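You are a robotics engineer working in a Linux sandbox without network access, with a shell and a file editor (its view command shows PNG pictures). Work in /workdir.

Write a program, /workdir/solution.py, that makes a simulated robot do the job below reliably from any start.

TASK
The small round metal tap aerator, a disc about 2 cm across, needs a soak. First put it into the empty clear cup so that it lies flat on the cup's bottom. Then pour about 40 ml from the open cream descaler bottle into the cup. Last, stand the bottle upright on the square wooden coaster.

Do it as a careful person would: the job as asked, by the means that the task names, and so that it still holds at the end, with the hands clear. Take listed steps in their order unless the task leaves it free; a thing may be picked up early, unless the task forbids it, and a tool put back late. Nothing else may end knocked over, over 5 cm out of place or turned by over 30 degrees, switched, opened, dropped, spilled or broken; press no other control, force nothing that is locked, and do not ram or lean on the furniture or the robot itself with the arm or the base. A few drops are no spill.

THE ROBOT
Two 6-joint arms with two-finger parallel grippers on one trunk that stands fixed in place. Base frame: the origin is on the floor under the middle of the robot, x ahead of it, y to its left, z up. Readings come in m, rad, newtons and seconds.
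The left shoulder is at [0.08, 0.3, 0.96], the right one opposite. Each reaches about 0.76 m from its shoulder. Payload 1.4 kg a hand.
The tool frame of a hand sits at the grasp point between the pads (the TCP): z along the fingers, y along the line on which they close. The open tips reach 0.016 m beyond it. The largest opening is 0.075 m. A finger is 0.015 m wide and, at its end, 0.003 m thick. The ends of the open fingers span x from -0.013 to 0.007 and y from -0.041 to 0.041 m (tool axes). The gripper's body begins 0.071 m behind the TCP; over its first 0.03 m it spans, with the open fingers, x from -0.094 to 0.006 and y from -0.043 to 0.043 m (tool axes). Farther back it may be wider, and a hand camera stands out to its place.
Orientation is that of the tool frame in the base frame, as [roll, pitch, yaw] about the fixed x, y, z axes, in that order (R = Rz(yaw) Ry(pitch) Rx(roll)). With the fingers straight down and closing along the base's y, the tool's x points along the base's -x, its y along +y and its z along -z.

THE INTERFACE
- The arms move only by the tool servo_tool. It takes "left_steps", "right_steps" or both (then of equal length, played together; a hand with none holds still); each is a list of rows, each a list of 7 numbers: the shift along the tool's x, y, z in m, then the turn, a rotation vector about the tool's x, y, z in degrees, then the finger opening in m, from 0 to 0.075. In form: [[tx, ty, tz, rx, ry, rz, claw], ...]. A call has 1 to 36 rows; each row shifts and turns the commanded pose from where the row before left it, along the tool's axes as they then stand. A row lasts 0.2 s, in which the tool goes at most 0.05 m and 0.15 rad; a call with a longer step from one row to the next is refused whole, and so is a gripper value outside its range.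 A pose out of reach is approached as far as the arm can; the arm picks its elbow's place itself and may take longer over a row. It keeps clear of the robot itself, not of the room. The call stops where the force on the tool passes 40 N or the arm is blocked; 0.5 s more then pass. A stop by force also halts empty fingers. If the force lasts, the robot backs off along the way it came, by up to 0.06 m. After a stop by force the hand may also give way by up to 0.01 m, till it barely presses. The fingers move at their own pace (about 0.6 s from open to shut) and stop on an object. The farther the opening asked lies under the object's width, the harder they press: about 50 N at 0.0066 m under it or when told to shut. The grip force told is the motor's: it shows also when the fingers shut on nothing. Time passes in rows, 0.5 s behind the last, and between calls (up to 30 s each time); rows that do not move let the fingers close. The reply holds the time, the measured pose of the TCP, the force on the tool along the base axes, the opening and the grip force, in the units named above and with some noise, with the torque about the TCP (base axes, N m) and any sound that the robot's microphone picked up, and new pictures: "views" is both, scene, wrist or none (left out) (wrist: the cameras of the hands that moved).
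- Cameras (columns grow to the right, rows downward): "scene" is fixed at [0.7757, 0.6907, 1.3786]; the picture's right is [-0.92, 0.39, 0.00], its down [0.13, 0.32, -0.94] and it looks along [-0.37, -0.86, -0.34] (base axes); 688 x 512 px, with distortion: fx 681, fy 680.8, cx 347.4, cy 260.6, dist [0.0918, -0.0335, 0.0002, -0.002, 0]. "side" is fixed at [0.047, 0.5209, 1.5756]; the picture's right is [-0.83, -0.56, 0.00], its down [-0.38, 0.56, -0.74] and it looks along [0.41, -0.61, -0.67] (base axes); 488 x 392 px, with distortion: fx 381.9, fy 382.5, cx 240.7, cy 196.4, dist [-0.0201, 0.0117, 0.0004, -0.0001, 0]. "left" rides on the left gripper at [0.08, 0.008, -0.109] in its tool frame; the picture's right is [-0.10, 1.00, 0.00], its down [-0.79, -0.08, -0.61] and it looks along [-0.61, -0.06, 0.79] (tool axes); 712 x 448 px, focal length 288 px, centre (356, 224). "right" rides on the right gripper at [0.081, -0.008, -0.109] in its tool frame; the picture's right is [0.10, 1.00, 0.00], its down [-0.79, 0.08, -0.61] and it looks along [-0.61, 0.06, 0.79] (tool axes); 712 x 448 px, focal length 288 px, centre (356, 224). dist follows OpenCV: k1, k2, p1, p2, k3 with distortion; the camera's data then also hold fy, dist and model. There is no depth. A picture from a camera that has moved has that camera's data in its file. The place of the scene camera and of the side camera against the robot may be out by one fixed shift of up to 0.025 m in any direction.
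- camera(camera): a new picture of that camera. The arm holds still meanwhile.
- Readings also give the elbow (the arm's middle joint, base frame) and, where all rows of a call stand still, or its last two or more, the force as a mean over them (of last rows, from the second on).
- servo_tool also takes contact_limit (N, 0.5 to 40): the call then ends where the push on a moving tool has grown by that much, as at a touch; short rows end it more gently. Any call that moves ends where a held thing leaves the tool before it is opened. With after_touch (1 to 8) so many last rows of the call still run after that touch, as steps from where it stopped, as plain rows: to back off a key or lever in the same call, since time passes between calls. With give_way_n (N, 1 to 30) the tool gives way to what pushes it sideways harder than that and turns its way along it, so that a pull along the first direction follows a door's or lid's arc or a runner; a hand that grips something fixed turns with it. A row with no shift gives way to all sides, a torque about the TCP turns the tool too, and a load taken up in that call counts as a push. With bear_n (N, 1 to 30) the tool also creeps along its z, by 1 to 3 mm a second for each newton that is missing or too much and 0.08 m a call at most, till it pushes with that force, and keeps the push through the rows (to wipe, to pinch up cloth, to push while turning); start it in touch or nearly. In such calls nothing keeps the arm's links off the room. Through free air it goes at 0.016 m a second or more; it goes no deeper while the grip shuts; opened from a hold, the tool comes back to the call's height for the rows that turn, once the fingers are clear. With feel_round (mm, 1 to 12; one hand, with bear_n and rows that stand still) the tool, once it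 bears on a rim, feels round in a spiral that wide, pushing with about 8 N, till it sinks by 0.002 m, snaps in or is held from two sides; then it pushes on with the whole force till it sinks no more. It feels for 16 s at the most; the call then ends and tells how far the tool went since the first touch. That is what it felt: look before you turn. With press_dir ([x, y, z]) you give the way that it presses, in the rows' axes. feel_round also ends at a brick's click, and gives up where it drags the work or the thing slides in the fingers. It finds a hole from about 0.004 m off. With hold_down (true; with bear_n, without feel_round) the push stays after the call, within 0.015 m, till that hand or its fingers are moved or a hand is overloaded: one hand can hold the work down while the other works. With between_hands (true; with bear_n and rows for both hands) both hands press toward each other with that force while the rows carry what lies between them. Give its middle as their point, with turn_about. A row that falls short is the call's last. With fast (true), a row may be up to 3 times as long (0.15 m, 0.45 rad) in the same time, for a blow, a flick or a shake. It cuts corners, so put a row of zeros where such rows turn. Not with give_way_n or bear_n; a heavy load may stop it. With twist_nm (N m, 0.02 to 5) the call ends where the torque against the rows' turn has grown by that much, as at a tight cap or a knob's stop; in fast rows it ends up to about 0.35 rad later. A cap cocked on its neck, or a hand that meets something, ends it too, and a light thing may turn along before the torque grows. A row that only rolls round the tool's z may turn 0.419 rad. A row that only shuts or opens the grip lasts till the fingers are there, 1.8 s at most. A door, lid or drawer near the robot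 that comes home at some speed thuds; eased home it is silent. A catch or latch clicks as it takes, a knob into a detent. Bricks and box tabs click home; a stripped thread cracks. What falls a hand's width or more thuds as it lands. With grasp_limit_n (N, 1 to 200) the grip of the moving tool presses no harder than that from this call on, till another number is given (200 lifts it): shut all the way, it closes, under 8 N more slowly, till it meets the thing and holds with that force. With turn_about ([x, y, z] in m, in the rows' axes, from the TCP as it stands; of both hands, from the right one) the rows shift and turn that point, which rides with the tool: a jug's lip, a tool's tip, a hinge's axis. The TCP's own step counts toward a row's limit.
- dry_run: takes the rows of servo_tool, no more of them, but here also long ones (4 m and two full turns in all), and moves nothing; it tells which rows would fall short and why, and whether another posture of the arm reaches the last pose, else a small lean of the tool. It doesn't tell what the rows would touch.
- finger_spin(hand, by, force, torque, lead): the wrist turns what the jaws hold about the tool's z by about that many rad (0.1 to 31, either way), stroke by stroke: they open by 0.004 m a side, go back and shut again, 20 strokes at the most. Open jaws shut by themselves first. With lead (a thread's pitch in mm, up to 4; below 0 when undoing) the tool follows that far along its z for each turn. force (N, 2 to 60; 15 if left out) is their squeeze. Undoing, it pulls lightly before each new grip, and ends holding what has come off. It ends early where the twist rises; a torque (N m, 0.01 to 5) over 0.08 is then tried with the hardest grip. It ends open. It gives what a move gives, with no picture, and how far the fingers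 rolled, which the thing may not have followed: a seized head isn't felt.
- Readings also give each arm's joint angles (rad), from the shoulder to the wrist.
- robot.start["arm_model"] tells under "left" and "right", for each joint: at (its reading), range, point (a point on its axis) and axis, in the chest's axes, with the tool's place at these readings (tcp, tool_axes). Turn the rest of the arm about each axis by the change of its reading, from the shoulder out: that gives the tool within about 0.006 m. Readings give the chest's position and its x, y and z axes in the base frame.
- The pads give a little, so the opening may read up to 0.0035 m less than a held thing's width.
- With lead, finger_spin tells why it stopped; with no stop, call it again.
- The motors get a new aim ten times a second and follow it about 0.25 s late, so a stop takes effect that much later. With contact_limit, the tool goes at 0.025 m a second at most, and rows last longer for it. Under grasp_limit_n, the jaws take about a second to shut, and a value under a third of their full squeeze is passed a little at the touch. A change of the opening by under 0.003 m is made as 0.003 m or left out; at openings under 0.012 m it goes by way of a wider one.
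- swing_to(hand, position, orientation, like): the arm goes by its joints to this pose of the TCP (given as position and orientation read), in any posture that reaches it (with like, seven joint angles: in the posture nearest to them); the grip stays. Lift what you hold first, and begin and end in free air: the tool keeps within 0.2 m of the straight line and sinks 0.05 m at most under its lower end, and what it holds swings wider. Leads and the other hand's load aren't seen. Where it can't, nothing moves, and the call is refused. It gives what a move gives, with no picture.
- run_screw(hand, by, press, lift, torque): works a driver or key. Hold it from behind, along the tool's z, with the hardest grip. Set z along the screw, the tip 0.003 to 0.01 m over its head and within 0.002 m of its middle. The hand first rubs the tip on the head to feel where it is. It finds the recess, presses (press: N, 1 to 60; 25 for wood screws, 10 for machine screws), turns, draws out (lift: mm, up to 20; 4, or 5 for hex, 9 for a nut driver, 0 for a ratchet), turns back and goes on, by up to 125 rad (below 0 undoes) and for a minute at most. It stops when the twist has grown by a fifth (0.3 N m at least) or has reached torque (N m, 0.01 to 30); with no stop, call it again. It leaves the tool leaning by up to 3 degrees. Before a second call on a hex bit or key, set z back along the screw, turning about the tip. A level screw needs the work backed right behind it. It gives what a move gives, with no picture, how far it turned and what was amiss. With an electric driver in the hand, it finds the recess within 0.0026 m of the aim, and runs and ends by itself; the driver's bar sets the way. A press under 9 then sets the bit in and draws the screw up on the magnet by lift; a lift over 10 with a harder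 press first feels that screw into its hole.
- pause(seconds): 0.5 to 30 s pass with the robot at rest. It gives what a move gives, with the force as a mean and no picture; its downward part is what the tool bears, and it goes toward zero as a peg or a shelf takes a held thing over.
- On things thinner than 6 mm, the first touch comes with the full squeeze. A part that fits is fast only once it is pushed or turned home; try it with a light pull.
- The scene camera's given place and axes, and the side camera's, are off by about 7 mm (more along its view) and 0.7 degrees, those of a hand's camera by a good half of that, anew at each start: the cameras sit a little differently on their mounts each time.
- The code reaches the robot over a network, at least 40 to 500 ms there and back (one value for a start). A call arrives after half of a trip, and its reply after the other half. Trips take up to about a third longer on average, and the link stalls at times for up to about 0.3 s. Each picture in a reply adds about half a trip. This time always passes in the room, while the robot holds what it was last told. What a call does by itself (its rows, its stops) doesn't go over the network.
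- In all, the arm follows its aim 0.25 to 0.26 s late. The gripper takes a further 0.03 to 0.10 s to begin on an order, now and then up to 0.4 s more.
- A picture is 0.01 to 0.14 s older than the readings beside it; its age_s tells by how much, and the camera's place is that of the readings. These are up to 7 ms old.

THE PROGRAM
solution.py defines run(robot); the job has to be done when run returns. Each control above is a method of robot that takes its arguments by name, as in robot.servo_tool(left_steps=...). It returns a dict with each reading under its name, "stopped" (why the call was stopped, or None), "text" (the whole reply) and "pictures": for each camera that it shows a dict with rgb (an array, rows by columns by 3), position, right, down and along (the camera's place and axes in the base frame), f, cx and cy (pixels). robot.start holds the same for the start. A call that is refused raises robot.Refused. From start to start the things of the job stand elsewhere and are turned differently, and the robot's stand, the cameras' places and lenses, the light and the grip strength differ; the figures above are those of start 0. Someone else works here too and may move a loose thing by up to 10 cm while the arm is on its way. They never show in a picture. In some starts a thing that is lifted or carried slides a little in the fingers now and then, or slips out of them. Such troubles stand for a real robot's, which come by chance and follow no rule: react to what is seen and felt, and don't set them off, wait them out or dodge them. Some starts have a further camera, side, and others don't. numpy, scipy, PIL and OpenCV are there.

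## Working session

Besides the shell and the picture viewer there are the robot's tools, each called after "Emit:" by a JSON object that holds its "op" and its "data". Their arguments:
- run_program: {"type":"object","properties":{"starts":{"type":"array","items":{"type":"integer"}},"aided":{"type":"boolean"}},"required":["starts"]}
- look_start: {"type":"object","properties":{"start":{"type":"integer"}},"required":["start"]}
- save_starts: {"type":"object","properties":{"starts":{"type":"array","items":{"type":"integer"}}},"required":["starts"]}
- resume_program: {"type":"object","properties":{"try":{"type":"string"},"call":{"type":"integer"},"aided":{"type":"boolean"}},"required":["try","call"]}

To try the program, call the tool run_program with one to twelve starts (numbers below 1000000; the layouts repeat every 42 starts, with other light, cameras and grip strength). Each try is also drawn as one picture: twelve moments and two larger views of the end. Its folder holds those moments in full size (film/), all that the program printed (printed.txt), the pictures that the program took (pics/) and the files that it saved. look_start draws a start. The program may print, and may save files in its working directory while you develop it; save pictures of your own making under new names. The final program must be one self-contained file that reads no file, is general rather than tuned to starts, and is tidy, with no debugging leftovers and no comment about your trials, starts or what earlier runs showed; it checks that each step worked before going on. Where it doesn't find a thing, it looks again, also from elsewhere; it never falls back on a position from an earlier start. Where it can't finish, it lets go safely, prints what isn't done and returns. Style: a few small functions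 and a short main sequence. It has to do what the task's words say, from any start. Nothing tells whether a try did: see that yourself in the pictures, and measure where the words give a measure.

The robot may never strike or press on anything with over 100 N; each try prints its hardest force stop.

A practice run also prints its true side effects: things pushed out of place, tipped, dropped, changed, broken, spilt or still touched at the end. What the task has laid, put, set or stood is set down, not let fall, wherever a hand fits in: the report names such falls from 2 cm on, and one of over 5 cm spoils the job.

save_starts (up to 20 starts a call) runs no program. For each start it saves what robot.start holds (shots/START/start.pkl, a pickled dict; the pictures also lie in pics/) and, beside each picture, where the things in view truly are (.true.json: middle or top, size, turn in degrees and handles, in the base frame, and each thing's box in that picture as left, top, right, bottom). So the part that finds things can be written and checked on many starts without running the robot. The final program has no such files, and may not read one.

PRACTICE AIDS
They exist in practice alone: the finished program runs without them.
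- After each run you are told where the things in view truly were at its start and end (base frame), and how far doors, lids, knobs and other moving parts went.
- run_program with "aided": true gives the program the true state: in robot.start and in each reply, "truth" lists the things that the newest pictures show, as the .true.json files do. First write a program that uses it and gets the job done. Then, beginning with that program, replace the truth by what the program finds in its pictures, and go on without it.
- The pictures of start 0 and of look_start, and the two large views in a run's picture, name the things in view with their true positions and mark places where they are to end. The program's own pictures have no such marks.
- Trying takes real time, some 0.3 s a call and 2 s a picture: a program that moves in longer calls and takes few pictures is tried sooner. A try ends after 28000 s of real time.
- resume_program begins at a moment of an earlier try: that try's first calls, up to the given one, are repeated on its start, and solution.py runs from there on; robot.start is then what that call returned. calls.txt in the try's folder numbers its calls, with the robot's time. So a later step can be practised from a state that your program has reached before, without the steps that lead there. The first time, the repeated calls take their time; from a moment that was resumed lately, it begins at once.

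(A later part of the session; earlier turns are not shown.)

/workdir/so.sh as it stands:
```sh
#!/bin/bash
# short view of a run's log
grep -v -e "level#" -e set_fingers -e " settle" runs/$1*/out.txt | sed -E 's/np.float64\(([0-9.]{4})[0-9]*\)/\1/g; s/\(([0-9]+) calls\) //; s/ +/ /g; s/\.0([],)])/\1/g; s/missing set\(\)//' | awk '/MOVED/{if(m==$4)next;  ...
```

```bash
cd /workdir; ./so.sh 051_start30 190 | head -70
```

```text
 7 11.5 camera_offset (array([-1.7, 1.3, 4.9]), np.float64(3))
 12 16.7 camera_offset (array([2.5, 0.2, 1.1]), 3.19)
 14 16.7 survey#0 {'sprayer': (0, 12), 'bottle': (2, 8), 'pad': (10, -12), 'pad end': (0.49, 0.218), 'cup': (2, 8), 'cap': (0.75, -0.025), 'aerator': (-1, -4), 'coaster': (9, 20)} 
 14 16.7 front_edge 0.404
 14 16.7 plan_relay ('cup', array([0.459, 0.03 , 0.9 ]), 0.01, 1)
 16 53.2 travel left to [0.562 0.012 1.01 ] -31/48 err [-0.9 3.3 10.1]
 19 53.2 glance#1 {'cup': (7, -7), 'bottle': (12, -12)} missing {'coaster'}
 20 53.2 fit#2 cup 1.84 moved [-5.3 -5.9 -3.1] lean [-0.3 -0.5] vs truth [-3.3 2.1 2.9] tilt 0
 25 65.0 fit#3 cup 1.38 moved [-0.3 -1.6 -2.2] lean [ 1.9 -1.8] vs truth [-3.6 0.5 0.7] tilt 0
 29 73.2 take cup grip [37.9 0. 26.9]
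 30 76.7 travel left to [0.455 0.033 0.987] -32/61 err [-0.5 0.6 -0.5]
 33 76.7 glance#4 {'bottle': (7, -12)} missing {'coaster'}
 44 94.0 touch_down left err [ 3.6 -2.4 -1.6] bias [ 0.4 -0.7 -11.3]
 45 95.8 let_go {'aerator': ([0.501, 0.124, 0.906], 0, 158), 'cup': ([0.463, 0.027, 0.93], 0, -11), 'bottle': ([0.608, -0.153, 0.965], 0, 55)}
 47 97.6 fit#5 cup 1.21 moved [-1.4 3.2 1.4] lean [ 0.8 -1.4] vs truth [-0.8 3.2 0.6] tilt 0
 48 101.4 travel left to [0.3 0.33 1.14] -20/43 err [-2. 0.2 4.8]
 49 103.0 prepare risk 0.66 side 1 take [0.499 0.122 0.919] -52/20 put [0.462 0.03 0.952] -33/22
 51 109.9 travel left to [0.484 0.141 0.985] -52/20 err [-1.5 0.5 9.9]
 54 109.9 glance#6 {'bottle': (7, -12), 'cup': (22, 3)} missing {'coaster'}
 55 109.9 fit#7 aerator 2.83 moved [-3.2 9.9 2.7] lean [-1.4 -3. ] vs truth [-4.2 5.9 8.7] tilt 0
 58 119.5 fit#8 aerator 1.76 moved [ 0.6 -1.7 -2.5] lean [-1. -2.2] vs truth [-3.6 4.1 6.2] tilt 0
 70 132.2 touch_down left err [ 0.9 0.1 -9.1] bias [ -0.3 -0.5 -15.3]
 71 132.2 fit#9 aerator 1.01 moved [ 0.6 1.2 -0.9] lean [-1.3 -1.8] vs truth [-3. 5.4 5.4] tilt 0
 71 132.2 PRINT Taking a fresh look, since the aerator is not where it was
 74 140.5 travel left to [0.3 0.33 1.14] -20/43 err [3.1 0.4 3.7]
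 76 143.4 travel right to [ 0.3 -0.33 1.14] 20/43 err [0.3 0. 5.8]
 82 149.9 camera_offset (array([-0.6, 1.1, -1. ]), 2.13)
 87 155.2 camera_offset (array([ 0. , -0.1, 0.6]), 3.16)
 89 155.2 survey#10 {'cup': (7, 8), 'sprayer': (0, 12), 'bottle': (2, 8), 'pad': (15, -17), 'pad end': (0.495, 0.213), 'cap': (0, 5), 'aerator': (-1, -4), 'coaster': (4, 15)} 
 89 155.2 front_edge 0.396
 89 155.2 plan_relay ('aerator', array([0.549, 0.12 , 0.9 ]), 0.93, 1)
 91 192.6 travel left to [0.479 0.151 0.984] -51/22 err [-1.6 2.1 9.3]
 94 192.6 glance#11 {'bottle': (7, -12), 'cup': (22, -2)} missing {'coaster'}
 95 192.6 fit#12 aerator 2.71 moved [-1.9 2.1 3. ] lean [-0.1 -2.2] vs truth [-5.5 6.2 9. ] tilt 0
 98 201.5 fit#13 aerator 1.64 moved [ 0.6 -2.3 -1.8] lean [ 0.5 -0.8] vs truth [-4.9 4. 7.2] tilt 0
111 215.3 touch_down left err [ 1.3 -0.8 -10.3] bias [ -0.8 0.6 -16.1]
112 215.3 fit#14 aerator 1.16 moved [ 1.3 1. -1.2] lean [-1.5 -2.8] vs truth [-3.6 5. 5.9] tilt 0
112 215.3 PRINT Taking a fresh look, since the aerator is not where it was
115 223.6 travel left to [0.3 0.33 1.14] -20/43 err [-0.1 1.2 4.5]
117 226.5 travel right to [ 0.3 -0.33 1.14] 20/43 err [ 0.1 -1.2 7.1]
123 233.0 camera_offset (array([ 0.5, -1.4, 0.9]), 2.87)
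128 238.4 camera_offset (array([-0.5, 0.1, -0.7]), 3.21)
130 238.4 survey#15 {'cup': (7, 8), 'sprayer': (0, 17), 'bottle': (2, 8), 'pad': (10, -12), 'pad end': (0.49, 0.218), 'cap': (0, 5), 'aerator': (4, -4), 'coaster': (9, 20)} 
130 238.4 front_edge 0.396
130 238.4 plan_relay ('aerator', array([0.549, 0.12 , 0.9 ]), 0.95, 1)
132 275.7 travel left to [0.478 0.151 0.984] -51/22 err [-1. 0.5 8.2]
135 275.7 glance#16 {'bottle': (7, -12), 'cup': (22, 3)} missing {'coaster'}
136 275.7 fit#17 aerator 2.57 moved [-0.6 2.8 2.2] lean [ 0.1 -1.9] vs truth [-5.5 6.8 8.2] tilt 0
139 285.2 fit#18 aerator 1.60 moved [ 0.5 -0.8 -1.2] lean [-0.3 -2.2] vs truth [-5. 6. 7.] tilt 0
151 297.8 touch_down left err [ -0. -0.7 -10.3] bias [ -1. 0.4 -15.4]
152 297.8 fit#19 aerator 1.01 moved [ 0.5 -0.3 -2. ] lean [ 1. -0.] vs truth [-4.5 5.7 5. ] tilt 0
152 297.8 PRINT Taking a fresh look, since the aerator is not where it was
155 306.2 travel left to [0.3 0.33 1.14] -20/43 err [ 0.8 -0.5 0.9]
157 309.1 travel right to [ 0.3 -0.33 1.14] 20/43 err [ 1.3 -1. 6.4]
163 315.7 camera_offset (array([-0. , 0. , 0.4]), 2.97)
168 321.1 camera_offset (array([0.5, 0. , 0. ]), 3.08)
170 321.1 survey#20 {'cup': (7, 8), 'sprayer': (0, 17), 'bottle': (2, 8), 'pad': (10, -12), 'pad end': (0.49, 0.218), 'cap': (0, 5), 'aerator': (-1, -4), 'coaster': (9, 20)} 
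170 321.1 front_edge 0.396
170 321.1 plan_relay ('aerator', array([0.549, 0.12 , 0.9 ]), 1.00, 1)
172 358.3 travel left to [0.478 0.153 0.984] -51/22 err [-0.9 -0.6 9.4]
175 358.3 glance#21 {'bottle': (7, -12), 'cup': (22, 3)} missing {'coaster'}
176 358.3 fit#22 aerator 2.60 moved [ 0.4 -0.4 1.1] lean [ 0.5 -0.4] vs truth [-4.6 5.7 7.1] tilt 0
179 367.5 fit#23 aerator 1.51 moved [ 0.5 -0.8 -1.6] lean [ 0.9 -1.5] vs truth [-4.1 4.9 5.5] tilt 0
190 379.1 touch_down left err [ 0.3 -0.6 -8.6] bias [ -1.6 0.8 -14.6]
191 379.1 fit#24 aerator 1.01 moved [ 0.8 -0.5 -1.3] lean [-2.4 -2. ] vs truth [-3.3 4.3 4.2] tilt 0
191 379.1 PRINT Taking a fresh look, since the aerator is not where it was
194 387.5 travel left to [0.3 0.33 1.14] -20/43 err [3. 1.9 2.5]
196 390.4 travel right to [ 0.3 -0.33 1.14] 20/43 err [ 1.2 -0.5 5.7]
202 396.9 camera_offset (array([ 0.1, 0. , -0.4]), 3.02)
207 402.1 camera_offset (array([-0. , 0.5, 0.2]), 3.21)
```

```bash
cd /workdir; ./so.sh 051_start52 170 | grep -v "fit#.* aerator" | head -150
```

```text
 7 13.4 camera_offset (array([-2.1, 1.7, -7. ]), 3.24)
 12 19.4 camera_offset (array([ 0.1, 1.1, -3.9]), 3.09)
 14 19.4 survey#0 {'coaster': (14, -8), 'pad': (20, -14), 'pad end': (0.6, 0.248), 'bottle': (17, -10), 'cup': (12, -6), 'aerator': (18, -7), 'sprayer': (-5, -15), 'cap':
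 14 19.4 front_edge 0.514
 14 19.4 plan_relay ('cup', array([ 0.569, -0.12 , 0.9 ]), np.float64(0), -1)
 16 53.5 travel right to [ 0.541 -0.061 1.01 ] 22/48 err [-0.6 -1.8 8.6]
 19 53.5 glance#1 {'cup': (17, -21), 'bottle': (7, -10), 'coaster': (9, -13)} 
 20 53.5 fit#2 cup 1.39 moved [-10.4 14.7 6.2] lean [-1.6 -3.8] vs truth [ 1.6 8.7 12.2] tilt 0
 24 64.8 fit#3 cup 1.29 moved [-1.5 -1.2 -1.2] lean [-1. -3.6] vs truth [ 0. 7.5 11. ] tilt 0
 26 70.1 MOVED cup [0.603, -0.024, 0.93] [0.601, -0.018, 0.93] 0
 28 72.8 take cup grip [39.5 0. 32.8]
 29 75.5 travel right to [ 0.57 -0.117 1.002] 20/48 err [ 0.4 1.3 -3. ]
 32 75.5 glance#4 {'bottle': (7, -10), 'coaster': (14, -13)} 
 43 95.3 touch_down right err [ 4.9 2. -0.6] bias [ 0.2 -1.5 -8.4]
 44 97.2 let_go {'aerator': ([0.542, 0.067, 0.906], 0, 163), 'cup': ([0.573, -0.119, 0.93], 0, 120), 'bottle': ([0.738, 0.03, 0.965], 0, 163)}
 46 99.2 fit#5 cup 1.22 moved [-9.2 -1.1 2.8] lean [-0.9 -3.1] vs truth [-7. 0.6 13.2] tilt 0
 47 103.3 travel right to [ 0.3 -0.33 1.14] 20/43 err [0.8 1.2 5.4]
 48 105.0 prepare risk 0.82 side -1 take [0.556 0.057 0.919] 35/40 put [ 0.566 -0.118 0.952] 19/32
 50 113.0 travel right to [0.52 0.031 0.973] 35/40 err [ 1.7 -1.9 10.9]
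 53 113.0 glance#6 {'bottle': (7, -10), 'coaster': (-1, -3), 'cup': (7, 9)} 
 67 143.3 touch_down right err [-0. 0.2 -6.8] bias [ -1. 0. -10.7]
 71 151.4 take aerator grip [ 6.4 0. 12.2]
 72 155.9 travel right to [ 0.536 -0.129 0.998] 19/32 err [-0.2 2.2 9. ]
 73 155.9 fit#10 cup 1.27 moved [-0.1 -1.2 7.6] lean [-1.5 -2.2] vs truth [-7.1 -0.6 13.6] tilt 0
 77 162.3 fit#11 cup 1.27 moved [ 4.4 3.2 -0.2] lean [-3.9 -3.8] vs truth [-2.8 2.6 13.5] tilt 0
 81 171.1 MOVED aerator [0.579, -0.117, 0.948] [0.585, -0.117, 0.914] 90
 81 171.1 let_go {'aerator': ([0.585, -0.117, 0.914], 90, 109), 'cup': ([0.573, -0.119, 0.93], 0, 120), 'bottle': ([0.738, 0.03, 0.965], 0, 163)}
 85 185.7 travel right to [ 0.529 -0.205 0.983] 2/48 err [-0.6 2.5 12.4]
 87 185.7 fit#12 cup 1.21 moved [ 6.4 -0.5 8.7] lean [-1.6 -4.4] vs truth [ 3.6 2.1 14.7] tilt 0
 87 185.7 aerator_in 2.00 upright -0.12 true tilt 90
 88 190.7 travel right to [ 0.3 -0.33 1.14] 20/43 err [ 2.4 -1. 3.1]
 89 192.8 prepare risk 0.21 side -1 take None put [ 0.577 -0.117 0.952] 19/32
 91 203.8 travel right to [ 0.543 -0.129 1.006] 19/32 err [ 0.7 -0.9 11.3]
 92 203.8 fit#20 cup 1.42 moved [-2.8 3.2 2.7] lean [-2.3 -1.1] vs truth [0.8 5.4 8.7] tilt 0
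 98 213.7 fit#21 cup 1.41 moved [-0.6 -0.1 -1.2] lean [-0.2 -1.4] vs truth [0.2 5.2 7.6] tilt 0
 99 213.7 aerator_in 2.08 upright -0.07 true tilt 90
109 233.9 touch_down right err [ 1.4 0.2 -0.1] bias [ 0.1 -2.4 -3.7]
113 238.5 MOVED cup [0.573, -0.119, 0.931] [0.569, -0.12, 0.932] 4
114 243.0 MOVED aerator [0.578, -0.119, 0.918] [0.576, -0.116, 0.914] 90
114 243.0 MOVED cup [0.569, -0.12, 0.932] [0.564, -0.12, 0.93] 0
116 249.8 travel right to [ 0.532 -0.203 0.983] 2/48 err [-1. 4.8 13.2]
118 249.8 fit#29 cup 1.18 moved [-6.6 -5. 7.5] lean [-0.2 -2.5] vs truth [ 2.7 1.3 13.5] tilt 0
118 249.8 aerator_in 1.81 upright 0.07 true tilt 90
119 255.0 travel right to [ 0.3 -0.33 1.14] 20/43 err [1. 0.9 2.4]
120 257.1 prepare risk 0.00 side -1 take None put [ 0.567 -0.119 0.952] 19/32
122 266.9 travel right to [ 0.534 -0.131 1.006] 19/32 err [-0.7 -2.1 11.2]
123 266.9 fit#37 cup 1.48 moved [-1.6 4.7 2.3] lean [-2.2 -2.3] vs truth [1.1 6. 8.3] tilt 0
126 270.6 fit#38 cup 1.43 moved [-1. 0.5 -1.1] lean [-0.4 -1.7] vs truth [0.1 6.6 7.2] tilt 0
127 270.6 aerator_in 2.13 upright -0.06 true tilt 90
135 283.9 touch_down right err [ 1.7 0.9 -0.5] bias [ 0.2 -1.1 -8.3]
139 288.4 MOVED aerator [0.575, -0.116, 0.916] [0.572, -0.117, 0.919] 56
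140 293.0 MOVED cup [0.563, -0.119, 0.932] [0.556, -0.119, 0.93] 0
142 298.8 travel right to [ 0.51 -0.196 0.983] -5/47 err [0.2 1. 2.5]
144 298.8 fit#46 cup 1.18 moved [-6.2 -4.3 10.4] lean [-2.8 -0.9] vs truth [ 2. 1.3 16.4] tilt 0
144 298.8 aerator_in 1.65 upright -0.08 true tilt 90
145 303.8 travel right to [ 0.3 -0.33 1.14] 20/43 err [ 0.9 -1.2 5.9]
146 305.9 prepare risk 0.00 side -1 take None put [ 0.558 -0.118 0.952] 20/32
148 315.7 travel right to [ 0.525 -0.13 1.006] 20/32 err [-1.7 -1.5 9.4]
149 315.7 fit#54 cup 1.44 moved [-0.2 5.1 1.9] lean [-2.6 -1.9] vs truth [1.8 6.4 7.9] tilt 0
153 319.6 fit#55 cup 1.41 moved [-1.9 -0.3 -0.5] lean [-0.2 -1.4] vs truth [-0.1 6. 7.4] tilt 0
154 319.6 aerator_in 2.06 upright -0.07 true tilt 90
163 332.1 touch_down right err [ 2.6 1.4 -0.6] bias [-0.6 0. -9.7]
169 342.6 MOVED aerator [0.563, -0.113, 0.919] [0.553, -0.113, 0.914] 90
169 342.6 MOVED cup [0.554, -0.117, 0.932] [0.544, -0.118, 0.93] 0
171 348.2 travel right to [ 0.503 -0.196 0.983] -5/48 err [0.3 3.4 3.4]
173 348.2 fit#63 cup 1.22 moved [-9.8 -4.4 10.1] lean [-3. -1.3] vs truth [ 2.1 0.6 16.1] tilt 0
173 348.2 aerator_in 2.05 upright -0.13 true tilt 90
174 353.1 travel right to [ 0.3 -0.33 1.14] 20/43 err [2.5 2.1 5.3]
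175 355.2 prepare risk 0.00 side -1 take None put [ 0.546 -0.117 0.952] 20/30
177 365.0 travel right to [ 0.514 -0.13 1.006] 20/30 err [-0.4 -0.9 10.1]
178 365.0 fit#71 cup 1.51 moved [-1.7 4.6 2.3] lean [-0.9 -2.9] vs truth [0.5 5.3 8.3] tilt 0
183 369.8 fit#72 cup 1.45 moved [ 0.1 0.3 -1.3] lean [-0.4 -1.6] vs truth [0.5 5.6 7. ] tilt 0
184 369.8 aerator_in 2.05 upright -0.05 true tilt 90
193 382.3 touch_down right err [ 1.3 0.6 -1.9] bias [ 0.6 -0.7 -7.3]
198 391.4 MOVED cup [0.544, -0.119, 0.931] [0.538, -0.122, 0.93] 0
200 397.4 travel right to [ 0.48 -0.187 0.983] -13/48 err [ 0.3 -0.4 4.1]
202 397.4 fit#80 cup 1.09 moved [-2.7 -5.1 9.7] lean [-4. -1.6] vs truth [ 3.8 4.5 15.7] tilt 0
202 397.4 aerator_in 1.91 upright -0.16 true tilt 90
203 402.4 travel right to [ 0.3 -0.33 1.14] 20/43 err [-0.2 -0.4 5.3]
204 404.6 prepare risk 0.00 side -1 take None put [ 0.542 -0.117 0.952] 20/29
206 414.6 travel right to [ 0.509 -0.13 1.006] 20/29 err [ 0. 1. 10.4]
207 414.6 fit#88 cup 1.53 moved [-3.2 1.2 2.9] lean [-1.4 -3.2] vs truth [0.6 5.8 8.9] tilt 0
213 420.2 fit#89 cup 1.56 moved [ 0.4 -0.2 -1.9] lean [-2.3 -2.3] vs truth [0.9 5.6 7. ] tilt 0
214 420.2 aerator_in 2.20 upright -0.08 true tilt 90
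224 433.6 touch_down right err [ 1.4 0.4 -1.2] bias [ 0.4 -1.6 -10.1]
230 444.1 MOVED aerator [0.543, -0.121, 0.918] [0.539, -0.124, 0.914] 90
230 444.1 MOVED cup [0.537, -0.124, 0.932] [0.53, -0.127, 0.93] 0
232 449.3 travel right to [ 0.515 -0.021 0.983] -13/48 err [-2.3 0.5 9.5]
234 449.3 fit#97 cup 1.36 moved [-11.4 -0.1 -2.8] lean [-2.7 -1.5] vs truth [-2.5 10.5 3.2] tilt 0
234 449.3 aerator_in 2.26 upright -0.09 true tilt 90
235 455.2 travel right to [ 0.3 -0.33 1.14] 20/43 err [0.8 2.3 5.5]
236 457.4 prepare risk 0.00 side -1 take None put [ 0.527 -0.117 0.952] 21/27
238 467.1 travel right to [ 0.496 -0.129 1.006] 21/27 err [1.1 0.3 8.8]
239 467.1 fit#105 cup 1.52 moved [ 2.5 -6. 3.1] lean [-2.2 -2.7] vs truth [0. 4.5 9.1] tilt 0
243 470.9 fit#106 cup 1.56 moved [ 0.3 -2.4 -1.3] lean [-2.3 -0.5] vs truth [0.3 2.1 7.9] tilt 0
244 470.9 aerator_in 2.17 upright -0.08 true tilt 90
254 484.8 touch_down right err [ 1.6 0.8 -2.6] bias [ 0.8 -2. -13.5]
260 495.2 MOVED aerator [0.536, -0.128, 0.918] [0.534, -0.13, 0.914] 90
260 495.2 MOVED cup [0.53, -0.129, 0.932] [0.523, -0.134, 0.93] 0
262 501.0 travel right to [ 0.507 -0.029 0.983] -13/48 err [-0.8 -0.2 9.6]
264 501.0 fit#114 cup 1.23 moved [-11.8 1.8 -2.2] lean [-2.3 -1.7] vs truth [-4.5 10.9 3.8] tilt 0
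264 501.0 aerator_in 1.99 upright -0.08 true tilt 90
265 506.8 travel right to [ 0.3 -0.33 1.14] 20/43 err [-0.7 2.3 6.7]
266 509.0 prepare risk 0.00 side -1 take None put [ 0.519 -0.123 0.952] 21/25
268 518.8 travel right to [ 0.488 -0.135 1.006] 21/25 err [0.2 0.9 8.1]
269 518.8 fit#122 cup 1.47 moved [ 3.9 -5.9 1.6] lean [-2. -1.5] vs truth [-0.6 4.9 7.6] tilt 0
273 522.6 fit#123 cup 1.44 moved [ 0.2 -1.6 0.9] lean [-3.2 -2. ] vs truth [-0.3 3.4 8.4] tilt 0
274 522.6 aerator_in 2.07 upright -0.11 true tilt 90
284 536.1 touch_down right err [ 0.6 -0.1 -5.9] bias [ 1.2 -1.3 -9.1]
290 543.2 MOVED aerator [0.531, -0.133, 0.917] [0.527, -0.137, 0.917] 62
290 543.2 MOVED cup [0.523, -0.136, 0.931] [0.519, -0.14, 0.931] 2
293 554.3 travel right to [ 0.5 -0.035 0.983] -14/48 err [-2.3 -0.9 8.1]
295 554.3 fit#131 cup 1.26 moved [-13.5 -1.2 -2.3] lean [-4.4 -2.9] vs truth [-3.8 11.2 3.7] tilt 0
295 554.3 aerator_in 2.02 upright -0.08 true tilt 90
296 560.3 travel right to [ 0.3 -0.33 1.14] 20/43 err [0.9 1.1 6.1]
297 562.4 prepare risk 0.00 side -1 take None put [ 0.509 -0.132 0.952] 20/25
299 571.8 travel right to [ 0.478 -0.143 1.006] 20/25 err [-0.8 -2.3 10.3]
300 571.8 fit#139 cup 1.43 moved [ 5.2 -5. 0.6] lean [-1.5 -3.4] vs truth [1.4 6.2 6.6] tilt 0
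304 575.6 fit#140 cup 1.53 moved [ 0.6 -2.8 -1.2] lean [-2.3 -2.6] vs truth [2. 3.4 5.5] tilt 0
305 575.6 aerator_in 1.97 upright -0.04 true tilt 90
315 589.0 touch_down right err [ 1.2 0.2 -4.4] bias [ 0.8 -0.9 -7.5]
317 591.3 MOVED aerator [0.531, -0.137, 0.914] [0.527, -0.138, 0.916] 69
320 594.8 MOVED cup [0.517, -0.143, 0.931] [0.512, -0.146, 0.931] 3
323 604.7 travel right to [ 0.508 -0.042 0.983] -23/48 err [-1.5 0.8 9.5]
325 604.7 fit#148 cup 1.33 moved [-8.1 5.9 -2.2] lean [-3.4 -3.1] vs truth [-4.1 14.4 3.8] tilt 0
325 604.7 aerator_in 2.03 upright -0.10 true tilt 90
326 610.5 travel right to [ 0.3 -0.33 1.14] 20/43 err [ 1.1 -0.3 5.3]
327 612.6 prepare risk 0.01 side -1 take None put [ 0.507 -0.134 0.952] 20/22
329 622.5 travel right to [ 0.477 -0.145 1.006] 20/22 err [-0.3 -0.3 8.8]
330 622.5 fit#156 cup 1.45 moved [ 3.1 -9.1 1.9] lean [-2.1 -1.9] vs truth [-0.9 5.2 7.9] tilt 0
335 627.3 fit#157 cup 1.48 moved [ 0.9 -2.3 -2.5] lean [-1.1 -1.5] vs truth [-0. 2.9 5.4] tilt 0
336 627.3 aerator_in 1.82 upright 1.00 true tilt 90
337 632.1 PRINT Taking a fresh look, since the aerator will not lie flat
339 636.4 TEXT right hand out of reach, approached as far as the arm can: row 9 (row 9: joint 4 at its end (1 is at the shoulder); shor [0, -0.2, -0.1] [5.2, 2.2, 0.5]
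340 637.9 travel left to [0.3 0.33 1.14] -20/43 err [-0.5 0. 4.7]
342 645.1 travel right to [ 0.3 -0.33 1.14] 20/43 err [-10.5 -5.7 17.3]
348 652.8 camera_offset (array([-0.4, -0.4, 1.1]), 3.01)
353 658.7 camera_offset (array([-0.2, -0.6, -1.1]), 2.14)
355 658.7 survey#165 {'coaster': (14, -8), 'pad': (20, -14), 'pad end': (0.6, 0.248), 'bottle': (12, -5), 'sprayer': (-5, -15), 'cap': (15, -5)} missing {'cup'}
356 677.3 travel left to [0.3 0.2 1.08] -5/21 err [-0.3 0.3 4.4]
358 679.4 survey#166 {'pad': (20, -14), 'pad end': (0.6, 0.248), 'coaster': (14, -8), 'bottle': (12, -5), 'sprayer': (-5, -15), 'cap': (15, -5), 'cup': (29, -42)} 
358 679.4 front_edge 0.502
360 693.2 travel right to [ 0.529 -0.092 0.983] -21/48 err [-1.2 -1.3 8.8]
362 693.2 fit#167 cup 0.68 moved [ -4.8 20.9 -16.5] lean [-0.9 -1.5] vs truth [ 24.2 -21.1 -10.5] tilt 0
362 693.2 PRINT Taking a fresh look, since the cup is not where it was
365 700.6 travel left to [0.3 0.33 1.14] -20/43 err [0.2 0.4 7.1]
367 707.0 travel right to [ 0.3 -0.33 1.14] 20/43 err [-1. 0.6 6.1]
373 714.8 camera_offset (array([ 0.2, -0.9, -0.1]), 2.67)
378 720.8 camera_offset (array([0.2, 0.4, 0.6]), 2.84)
380 720.8 survey#168 {'coaster': (14, -8), 'pad': (20, -14), 'pad end': (0.6, 0.248), 'bottle': (22, -5), 'sprayer': (0, -15), 'cap': (15, 5)} missing {'cup'}
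```

```bash
cd /workdir; ./so.sh 051_start23 200 | grep -v -e camera_offset -e front_edge | head -120
```

```text
 14 17.9 survey#0 {'cap': (0.755, 0.11), 'cup': (3, -12), 'bottle': (7, -7), 'coaster': (-4, -3), 'pad': (0, -33), 'pad end': (0.48, 0.288), 'sprayer': (5, -14), 'aerator': (1, -10)} 
 14 17.9 plan_relay ('aerator', array([0.602, 0.15 , 0.9 ]), 0.95, 1)
 16 55.9 travel left to [0.566 0.072 0.976] -32/35 err [-0.6 2.3 11.1]
 19 55.9 glance#1 {'cup': (-7, -12), 'bottle': (2, 3)} missing {'coaster'}
 20 55.9 fit#2 aerator 3.18 moved [-5.2 3. 9.2] lean [-1.2 4.2] vs truth [-4.2 -7. 15.2] tilt 0
 26 73.9 fit#3 aerator 3.12 moved [ 3. -0.6 0.9] lean [-1.7 3.3] vs truth [-1.2 -7.6 16.2] tilt 0
 29 79.5 MOVED cup [0.52, 0.074, 0.93] [0.515, 0.077, 0.93] 0
 29 79.5 TEXT stopped in row 3 (left hand): the force on the tool passed its limit at 40 N (the readings are from after the stop); the [-7.6, 3.9, -2.2] [0.6, -0.5, -0.3]
 29 79.5 PRINT Taking a fresh look, since the left hand was held up: stopped in row 3 (left hand): the force on the tool passed its limit at 40 N (the readings are from after the stop); the commanded 
 32 91.6 travel left to [0.3 0.33 1.14] -20/43 err [2.4 0. 2.1]
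 34 94.7 travel right to [ 0.3 -0.33 1.14] 20/43 err [-1.4 -1.1 5.7]
 47 107.7 survey#4 {'cap': (5, -10), 'bottle': (2, -7), 'cup': (7, -17), 'coaster': (-4, -3), 'pad': (0, -38), 'pad end': (0.48, 0.283), 'sprayer': (5, -14), 'aerator': (1, -10)} 
 47 107.7 plan_relay ('aerator', array([0.602, 0.15 , 0.9 ]), 0.92, 1)
 49 145.4 travel left to [0.566 0.073 0.976] -32/35 err [ 0.6 0. 11. ]
 52 145.4 glance#5 {'cup': (-8, -12), 'bottle': (2, 8)} missing {'coaster'}
 53 145.4 fit#6 aerator 3.19 moved [-1.5 0.5 7.4] lean [-1.1 3.7] vs truth [-2.7 -7.1 13.4] tilt 0
 59 164.0 fit#7 aerator 3.07 moved [2. 0.1 1.8] lean [-1.7 5.3] vs truth [-0.7 -7. 15.2] tilt 0
 75 192.2 touch_down left err [ 1.8 -1.2 -6.3] bias [ 18. -8.3 -22.5]
 76 192.2 fit#8 aerator 2.86 moved [ 3.9 0.6 -1.9] lean [-1.3 3.1] vs truth [ 3.1 -6.4 13.3] tilt 0
 77 196.2 MOVED aerator [0.609, 0.055, 0.906] [0.612, 0.044, 0.906] 2
 77 196.2 TEXT stopped in row 5 (left hand): the force on the tool passed its limit at 40 N (the readings are from after the stop); the [11.6, -4.7, 1.3] [0, 0.2, -0.1]
 77 196.2 PRINT Taking a fresh look, since the left hand was held up: stopped in row 5 (left hand): the force on the tool passed its limit at 40 N (the readings are from after the stop); the commanded
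 80 209.9 travel left to [0.3 0.33 1.14] -20/43 err [-4.1 3. 9.2]
 82 213.5 travel right to [ 0.3 -0.33 1.14] 20/43 err [-1. 0.2 3.2]
 95 226.4 survey#9 {'cap': (5, -10), 'cup': (2, -12), 'bottle': (2, -7), 'coaster': (-4, -3), 'pad': (0, -33), 'pad end': (0.48, 0.288), 'sprayer': (10, -24), 'aerator': (2, -9)} 
 95 226.4 plan_relay ('aerator', array([0.602, 0.15 , 0.9 ]), 0.89, 1)
 97 265.6 travel left to [0.572 0.074 0.975] -31/37 err [ 1. 1.7 11.4]
100 265.6 glance#10 {'cup': (-3, -12), 'bottle': (2, 3)} missing {'coaster'}
101 265.6 fit#11 aerator 2.96 moved [ -2.8 -10.3 10.4] lean [-1. 3.9] vs truth [-3.6 -5.7 16.4] tilt 0
107 283.9 fit#12 aerator 3.17 moved [ 1. -0.7 -1.5] lean [-1.9 3.4] vs truth [-2.7 -6.3 14.9] tilt 0
116 299.9 TEXT stopped in row 2 (left hand): the force on the tool passed its limit at 40 N (the readings are from after the stop); the [4.2, -0.9, 0.9] [0.3, 0, 0]
116 299.9 PRINT Taking a fresh look, since the left hand was held up: stopped in row 2 (left hand): the force on the tool passed its limit at 40 N (the readings are from after the stop); the commanded
119 311.7 travel left to [0.3 0.33 1.14] -20/43 err [-4.4 1.9 1.1]
121 314.9 travel right to [ 0.3 -0.33 1.14] 20/43 err [1. 0.2 5.1]
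134 328.1 survey#13 {'cap': (5, -10), 'bottle': (2, -7), 'cup': (2, -12), 'coaster': (-4, -3), 'pad': (0, -33), 'pad end': (0.48, 0.288), 'sprayer': (10, -14), 'aerator': (2, -9)} 
134 328.1 plan_relay ('aerator', array([0.602, 0.15 , 0.9 ]), 0.90, 1)
136 367.8 travel left to [0.574 0.069 0.975] -40/37 err [-0.4 3.4 11.1]
139 367.8 glance#14 {'cup': (-8, -12), 'bottle': (2, 3)} missing {'coaster'}
140 367.8 fit#15 aerator 3.07 moved [0.3 1.7 9.1] lean [-2.4 2.8] vs truth [-2.3 -4.6 15.1] tilt 0
146 385.7 fit#16 aerator 3.09 moved [ 1.2 -0.1 -1.1] lean [-1.5 4.2] vs truth [-1.1 -4.8 14. ] tilt 0
152 397.6 touch_down left err [-5.2 1.4 -4.1] bias [ 5.1 -3.5 -3.4]
153 397.6 fit#17 aerator 2.83 moved [5.4 0.1 1.3] lean [-1.7 3.1] vs truth [ 4.2 -4.7 15.3] tilt 0
154 399.0 TEXT stopped in row 1 (left hand): the force on the tool passed its limit at 40 N (the readings are from after the stop); the [8.6, -4.5, 2.3] [-0.3, 0.5, 0.5]
154 399.0 PRINT Taking a fresh look, since the left hand was held up: stopped in row 1 (left hand): the force on the tool passed its limit at 40 N (the readings are from after the stop); the commanded
157 410.5 travel left to [0.3 0.33 1.14] -20/43 err [-1.2 1.7 1. ]
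159 413.6 travel right to [ 0.3 -0.33 1.14] 20/43 err [-1.3 0.1 2.4]
172 426.5 survey#18 {'cap': (5, -10), 'cup': (2, -12), 'bottle': (2, -7), 'coaster': (-4, -3), 'pad': (0, -38), 'pad end': (0.48, 0.283), 'sprayer': (5, -9), 'aerator': (2, -9)} 
172 426.5 plan_relay ('aerator', array([0.602, 0.15 , 0.9 ]), 0.84, 1)
174 465.9 travel left to [0.579 0.071 0.973] -40/40 err [ 1.7 1.5 11.9]
177 465.9 glance#19 {'cup': (-3, -7), 'bottle': (-3, 8)} missing {'coaster'}
178 465.9 fit#20 aerator 3.18 moved [-7. -0.8 8.7] lean [-1.5 3.5] vs truth [-2.7 -5.4 14.7] tilt 0
184 482.1 fit#21 aerator 3.10 moved [-0.4 1.4 -1.1] lean [-1.3 3.3] vs truth [-3.1 -4. 13.7] tilt 0
192 497.0 touch_down left err [-0.6 -0.4 -5.9] bias [ 0.1 -1.2 -1.1]
193 497.0 fit#22 aerator 2.85 moved [-0.2 1.2 -1.1] lean [-1.9 3.6] vs truth [-3.3 -2.8 12.5] tilt 0
195 503.3 take aerator grip [ 7. 0. 12.7]
196 508.1 travel left to [0.6 0.149 0.967] 7/36 err [-0.6 -1.2 9.6]
199 508.1 glance#23 {'cup': (-8, -7)} missing {'bottle', 'coaster'}
207 528.4 touch_down left err [ 0.3 -0.6 -1.4] bias [2. 1.1 1.4]
208 530.4 let_go {'aerator': ([0.604, 0.152, 0.906], 0, -86), 'cup': ([0.513, 0.077, 0.93], 0, 29), 'bottle': ([0.688, -0.118, 0.965], 0, 173)}
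210 532.1 fit#24 aerator 3.29 moved [ 0.5 -5.2 2.4] lean [-3.3 4. ] vs truth [-1.4 -7.9 13.5] tilt 0
211 536.4 travel left to [0.3 0.33 1.14] -20/43 err [ 1.6 -0.5 3.8]
212 538.3 prepare risk 0.28 side 1 take [0.599 0.145 0.919] -16/32 put [0.525 0.06 0.952] -27/32
214 545.5 travel left to [0.563 0.156 0.978] -16/32 err [ 1.9 -0.2 10.2]
217 545.5 glance#25 {'cup': (-8, -2), 'bottle': (2, -2)} missing {'coaster'}
218 545.5 fit#26 aerator 3.31 moved [-2.9 3.1 9.5] lean [-2.8 0.8] vs truth [-4.3 -4.7 15.5] tilt 0
221 555.8 fit#27 aerator 3.26 moved [ 0.6 3. -1.9] lean [-2.9 1.8] vs truth [-3.7 -1.8 13.6] tilt 0
232 572.6 touch_down left err [ 1.2 0.3 -8.2] bias [ -0.2 0.8 -11.4]
233 572.6 fit#28 aerator 2.97 moved [ 0.4 1.7 -3.1] lean [-3. 3.5] vs truth [-3.3 -0. 10.5] tilt 0
234 576.4 MOVED aerator [0.604, 0.152, 0.906] [0.604, 0.148, 0.906] 1
236 579.0 take aerator grip [ 5. 0. 12.7]
237 582.5 travel left to [0.496 0.075 0.997] -27/32 err [-1.1 -0.7 8.6]
238 582.5 fit#29 cup 1.46 moved [-12.5 7.6 3.2] lean [-0.8 2.7] vs truth [-0.5 -9.4 9.2] tilt 0
242 586.2 fit#30 cup 1.35 moved [0.9 1.4 0.5] lean [-2.3 3.3] vs truth [ 0.5 -8. 9.7] tilt 0
245 591.4 MOVED aerator [0.523, 0.07, 0.945] [0.51, 0.077, 0.914] 90
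245 591.4 let_go {'aerator': ([0.51, 0.077, 0.914], 90, 140), 'cup': ([0.514, 0.075, 0.93], 0, 28), 'bottle': ([0.688, -0.118, 0.965], 0, 173)}
249 603.1 travel left to [0.568 0.151 0.983] -61/48 err [-0.9 -0.5 8.3]
251 603.1 fit#31 cup 1.53 moved [-0.7 8.5 7.3] lean [0.2 2.3] vs truth [-1.2 2.5 13.3] tilt 0
251 603.1 fit#32 aerator 0.73 moved [-3.2 12.6 -1.6] lean [0.4 1.6] vs truth [-0.4 13.3 14.7] tilt 90
251 603.1 fit#33 aerator 0.94 moved [-4.3 -3.2 -0.7] lean [51.4 25.1] vs truth [-7.2 -3.7 26.2] tilt 90
251 603.1 fit#34 aerator 1.23 moved [-2.7 3. 0.7] lean [37.4 43.2] vs truth [-4. -0.2 27.6] tilt 90
251 603.1 fit#35 aerator 0.64 moved [-3.5 2.7 0.1] lean [15.7 55.1] vs truth [-2.2 -2.1 27. ] tilt 90
251 603.1 fit#36 aerator 0.85 moved [-4. -0.4 0.4] lean [-12.1 55.6] vs truth [ 0.4 -5.2 27.3] tilt 90
251 603.1 fit#37 aerator 0.77 moved [-3.4 0.5 -0.6] lean [-38.9 41.8] vs truth [ 3.7 -2.7 26.4] tilt 90
251 603.1 fit#38 aerator 0.43 moved [-0.1 0. 0.2] lean [-55.4 14.5] vs truth [ 8.5 -0.5 27.2] tilt 90
251 603.1 aerator_in 1.03 upright -0.06 true tilt 90
252 608.9 travel left to [0.3 0.33 1.14] -20/43 err [0.1 0.3 4.5]
253 611.0 prepare risk 0.00 side 1 take None put [0.513 0.077 0.952] -26/27
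255 620.8 travel left to [0.482 0.092 1.006] -26/27 err [ 0.7 -0.3 9.1]
256 620.8 fit#39 cup 1.46 moved [-1.7 -9.3 7.9] lean [-1.8 2.2] vs truth [-2.9 -6.8 13.9] tilt 0
260 626.1 fit#40 cup 1.49 moved [-0.3 -0. -1.2] lean [-2.3 3.1] vs truth [-3.2 -6.8 12.7] tilt 0
261 626.1 fit#41 aerator 0.83 moved [ 7.3 -2.8 0.7] lean [-2.8 5.6] vs truth [ 8. -11.4 16.4] tilt 90
261 626.1 fit#42 aerator 1.18 moved [-5.7 2.5 -1.2] lean [27.3 50.1] vs truth [ -7.2 -11.3 25.2] tilt 90
261 626.1 fit#43 aerator 0.72 moved [-5.1 -2.4 -0.9] lean [-11.8 56.1] vs truth [ -3.5 -16.3 25.5] tilt 90
261 626.1 fit#44 aerator 0.89 moved [-1.7 4.6 -1.1] lean [-43.9 36.5] vs truth [ 2.6 -7.8 25.3] tilt 90
261 626.1 fit#45 aerator 0.66 moved [ 3.2 1.1 -0.2] lean [-53.8 19.5] vs truth [ 9.2 -8.6 26.3] tilt 90
261 626.1 fit#46 aerator 0.73 moved [-1. 4.6 -1.4] lean [-55.4 -14.6] vs truth [ 5. -2.1 25. ] tilt 90
261 626.1 fit#47 aerator 1.65 moved [-5.7 1.8 -0.9] lean [-35.6 -44.8] vs truth [-1.1 -2.1 25.5] tilt 90
261 626.1 aerator_in 1.45 upright 0.05 true tilt 90
273 641.4 touch_down left err [ 3.6 -1.5 -5.2] bias [-0.1 1.3 -3.6]
276 648.4 MOVED aerator [0.514, 0.081, 0.916] [0.508, 0.076, 0.914] 90
278 654.3 travel left to [0.566 0.15 0.983] -61/48 err [-2.4 -2.5 8.3]
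280 654.3 fit#48 cup 1.54 moved [4. 7.6 6.5] lean [-1.9 2.3] vs truth [ 1.8 -0.2 12.5] tilt 0
280 654.3 fit#49 aerator 0.85 moved [ -8.4 -12.5 1.7] lean [-5. 3.] vs truth [ -1.7 -12.6 17.2] tilt 90
280 654.3 fit#50 aerator 0.93 moved [-7.2 -2.7 -0.2] lean [51.9 24.2] vs truth [-6.6 -4. 26. ] tilt 90
280 654.3 fit#51 aerator 1.13 moved [-6. 0.8 -0.4] lean [39.2 41.8] vs truth [-3.8 -3.2 25.8] tilt 90
280 654.3 fit#52 aerator 0.65 moved [-6.9 -0.9 -0.4] lean [10.6 56.2] vs truth [-2. -6.3 25.8] tilt 90
280 654.3 fit#53 aerator 0.68 moved [-6.2 -1.2 0.5] lean [-16.5 54.7] vs truth [ 1.9 -6.6 26.7] tilt 90
280 654.3 fit#54 aerator 0.68 moved [-6.7 -0.3 -0.3] lean [-41.4 39.6] vs truth [ 4. -4. 25.9] tilt 90
280 654.3 fit#55 aerator 0.62 moved [-1.8 4.9 -1.3] lean [-54.8 15.7] vs truth [10.4 3.9 24.9] tilt 90
280 654.3 aerator_in 0.93 upright -0.03 true tilt 90
281 660.1 travel left to [0.3 0.33 1.14] -20/43 err [ 2.4 -1.5 2.1]
282 662.2 PRINT Taking a fresh look, since the aerator is not seen in the cup
283 663.6 travel left to [0.3 0.33 1.14] -20/43 err [ 0.8 -1.9 4.7]
285 666.8 travel right to [ 0.3 -0.33 1.14] 20/43 err [0.5 0.4 5.4]
298 680.2 survey#56 {'cap': (0, -5), 'cup': (2, -16), 'bottle': (7, -7), 'pad': (0, -33), 'pad end': (0.48, 0.288), 'coaster': (-4, -3), 'sprayer': (10, -29)} missing {'aerator'}
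299 699.8 travel left to [0.3 0.2 1.08] -5/21 err [0.2 0.3 2.1]
301 701.9 survey#57 {'cap': (10, -10), 'cup': (2, -16), 'pad': (0, -33), 'pad end': (0.48, 0.288), 'bottle': (7, -7), 'coaster': (-4, -3), 'sprayer': (10, -29)} missing {'aerator'}
302 707.1 travel right to [ 0.3 -0.2 1.08] 5/21 err [-1.2 0.8 4.4]
304 709.1 survey#58 {'cup': (2, -11), 'cap': (10, -10), 'pad': (0, -28), 'pad end': (0.48, 0.293), 'coaster': (-4, -3), 'bottle': (2, -2), 'sprayer': (10, -29)} missing {'aerator'}
305 715.4 travel left to [0.44 0.16 1.1 ] -19/30 err [0.1 0.5 7.4]
```

```bash
cd /workdir; grep -e "level#" -e PRINT -e lip_error -e watched -e check_grip runs/051_start27/out.txt | sed -E 's/ +/ /g' | cut -c1-110 | awk '/level#/{if($4==p && c++%4) next; p=$4} {print}' | head -90
```

```text
 64 126.9 plan_watched_pour (0 calls) 0.08 yaw -57 swing -59 watch 0.21 [ 0.568 -0.055 1.009] 38/48
 64 126.9 plan_watched_pour (0 calls) 0.08 yaw -57 swing -59 watch 0.20 [ 0.568 -0.055 1.009] 38/48
 64 126.9 plan_watched_pour (0 calls) 0.02 yaw -64 swing -50 watch 0.21 [ 0.568 -0.055 1.009] 38/48
 64 126.9 plan_watched_pour (0 calls) 0.02 yaw -64 swing -50 watch 0.21 [ 0.568 -0.055 1.009] 38/48
 64 126.9 plan_watched_pour (0 calls) 0.02 yaw -64 swing -50 watch 0.22 [ 0.568 -0.055 1.009] 38/48
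 64 126.9 plan_watched_pour (0 calls) 0.66 yaw 45 swing 70 watch 0.20 [0.589 0.283 1.009] -45/48
 64 126.9 plan_watched_pour (0 calls) 0.35 yaw 45 swing 70 watch 0.20 [0.589 0.283 1.009] -45/48
 64 126.9 plan_watched_pour (0 calls) 0.14 yaw 45 swing 70 watch 0.20 [0.589 0.283 1.009] -45/48
 64 126.9 plan_watched_pour (0 calls) 0.14 yaw 53 swing 70 watch 0.20 [0.602 0.245 0.996] -45/48
 64 126.9 plan_watched_pour (0 calls) 0.14 yaw 45 swing 70 watch 0.20 [0.589 0.283 1.009] -45/48
 81 156.5 check_grip (1 calls) grip [61. -2.2 23.5] [ 1.7 -24.8]
 81 156.5 plan_watched_pour (0 calls) 0.08 yaw -57 swing -59 watch 0.21 [ 0.568 -0.055 1.009] 38/48
 86 168.3 check_grip (1 calls) grip [63.2 -0.2 19.4] [ -0.8 -25.1]
 94 180.8 lip_error (0 calls) [ 4.5 -2.1 1.5]
 97 184.0 level#23 4.0 mm 0.0 ml 57 [0.614, 0.177, 0.986] ['60.00', '58.52']
 99 185.3 level#24 4.0 mm 0.0 ml 59 [0.614, 0.177, 0.987] ['62.80', '61.23']
107 189.9 level#28 4.0 mm 0.0 ml 66 [0.615, 0.173, 0.99] ['70.20', '68.36']
115 194.2 level#32 4.0 mm 0.0 ml 71 [0.615, 0.173, 0.993] ['74.50', '73.16']
123 198.3 level#36 4.0 mm 0.0 ml 75 [0.615, 0.174, 0.997] ['78.70', '77.14']
131 202.6 level#40 4.0 mm 0.0 ml 80 [0.616, 0.173, 1.001] ['82.90', '81.46']
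137 205.8 level#43 4.5 mm 0.9 ml 83 [0.618, 0.173, 1.006] ['86.10', '84.40']
139 207.3 level#44 16.0 mm 22.3 ml 83 [0.617, 0.174, 1.007] ['86.43', '85.23']
141 208.4 level#45 17.5 mm 25.2 ml 83 [0.617, 0.174, 1.007] ['86.88', '85.53']
143 209.4 level#46 17.0 mm 24.3 ml 83 [0.617, 0.174, 1.007] ['87.21', '85.53']
145 210.5 level#47 16.0 mm 22.3 ml 84 [0.617, 0.174, 1.008] ['87.51', '86.14']
147 211.5 level#48 17.5 mm 25.2 ml 84 [0.617, 0.174, 1.008] ['87.84', '86.44']
149 212.6 level#49 19.0 mm 28.2 ml 84 [0.617, 0.174, 1.008] ['88.14', '86.44']
152 217.1 level#50 18.5 mm 27.2 ml 76 [0.614, 0.169, 1.009] ['78.14', '77.85']
156 223.8 level#52 22.0 mm 34.2 ml 76 [0.614, 0.17, 1.01] ['78.14', '77.85']
158 225.7 level#53 22.5 mm 35.2 ml 83 [0.616, 0.174, 1.01] ['86.64', '85.16']
160 226.8 level#54 23.5 mm 37.2 ml 84 [0.616, 0.174, 1.011] ['87.00', '85.85']
163 231.3 level#55 22.0 mm 34.2 ml 74 [0.614, 0.171, 1.008] ['77.00', '76.45']
165 234.7 level#56 22.0 mm 34.2 ml 74 [0.614, 0.171, 1.009] ['77.00', '76.45']
169 239.9 level#58 22.5 mm 35.2 ml 82 [0.616, 0.173, 1.011] ['85.50', '83.80']
171 241.0 level#59 22.0 mm 34.2 ml 82 [0.616, 0.173, 1.012] ['85.85', '84.44']
176 248.9 level#61 22.5 mm 35.2 ml 71 [0.612, 0.17, 1.007] ['75.85', '75.27']
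180 254.1 level#63 22.5 mm 35.2 ml 78 [0.615, 0.174, 1.01] ['84.35', '82.70']
182 255.2 level#64 22.0 mm 34.2 ml 79 [0.615, 0.174, 1.011] ['84.80', '83.27']
184 256.2 level#65 22.5 mm 35.2 ml 79 [0.615, 0.174, 1.011] ['85.13', '83.69']
186 257.3 level#66 22.0 mm 34.2 ml 80 [0.616, 0.173, 1.012] ['85.43', '84.21']
195 265.0 level#70 22.0 mm 34.2 ml 71 [0.613, 0.17, 1.01] ['76.39', '75.93']
199 271.7 PRINT Taking a fresh look, since too little has come out of the bottle
213 301.8 check_grip (1 calls) grip [60.4 -0.3 24.2] [ -0.8 -31. ]
213 301.8 plan_watched_pour (0 calls) 0.15 yaw -43 swing -70 watch 0.23 [ 0.588 -0.071 1.009] 45/48
217 321.4 check_grip (1 calls) grip [59.7 -0.6 26.9] [ -0.8 -34.1]
225 335.2 lip_error (0 calls) [0. 0. 0.]
231 340.3 level#80 22.5 mm 35.2 ml 60 [0.617, 0.181, 1.0] ['62.60', '61.52']
233 341.4 level#81 22.0 mm 34.2 ml 60 [0.617, 0.181, 0.998] ['62.96', '61.88']
236 346.0 level#82 22.0 mm 34.2 ml 51 [0.615, 0.18, 1.001] ['52.96', '52.81']
244 355.8 level#86 22.0 mm 34.2 ml 61 [0.616, 0.181, 0.998] ['63.67', '62.38']
253 368.9 level#90 22.0 mm 34.2 ml 59 [0.616, 0.182, 0.997] ['62.17', '60.80']
262 381.4 level#94 22.0 mm 34.2 ml 53 [0.615, 0.179, 1.002] ['54.38', '54.13']
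271 392.4 level#98 22.0 mm 34.2 ml 53 [0.614, 0.179, 0.996] ['55.10', '54.59']
273 395.8 PRINT Taking a fresh look, since too little has come out of the bottle
287 427.6 check_grip (1 calls) grip [60.4 -0.4 28.9] [ -0.5 -37.2]
287 427.6 plan_watched_pour (0 calls) 0.08 yaw -43 swing -59 watch 0.59 [ 0.344 -0.051 1.049] -5/48
291 445.5 check_grip (1 calls) grip [60.3 0. 28.4] [ -0.6 -37. ]
299 457.7 lip_error (0 calls) [0. 0. 0.]
306 463.2 level#108 22.0 mm 34.2 ml 63 [0.604, 0.182, 1.0] ['65.20', '63.75']
314 467.6 level#112 22.0 mm 34.2 ml 69 [0.605, 0.181, 0.998] ['71.00', '69.54']
322 471.8 level#116 22.0 mm 34.2 ml 73 [0.606, 0.181, 0.998] ['75.20', '73.64']
330 476.0 level#120 22.0 mm 34.2 ml 77 [0.607, 0.18, 1.002] ['79.30', '78.11']
338 480.2 level#124 22.0 mm 34.2 ml 82 [0.608, 0.179, 1.008] ['83.50', '82.25']
346 484.4 level#128 24.5 mm 39.3 ml 86 [0.609, 0.178, 1.01] ['87.70', '86.44']
349 489.0 level#129 26.0 mm 42.3 ml 77 [0.605, 0.173, 1.004] ['77.70', '77.65']
351 492.4 level#130 26.0 mm 42.3 ml 77 [0.605, 0.174, 1.004] ['77.70', '77.65']
354 497.9 PRINT The cup holds about 42 ml.
362 513.3 check_grip (1 calls) grip [71.4 -0.4 20.5] [ -0.5 -33.3]
402 580.2 check_grip (1 calls) grip [76.3 -1.2 40.4] [ 0.7 -29.6]
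```

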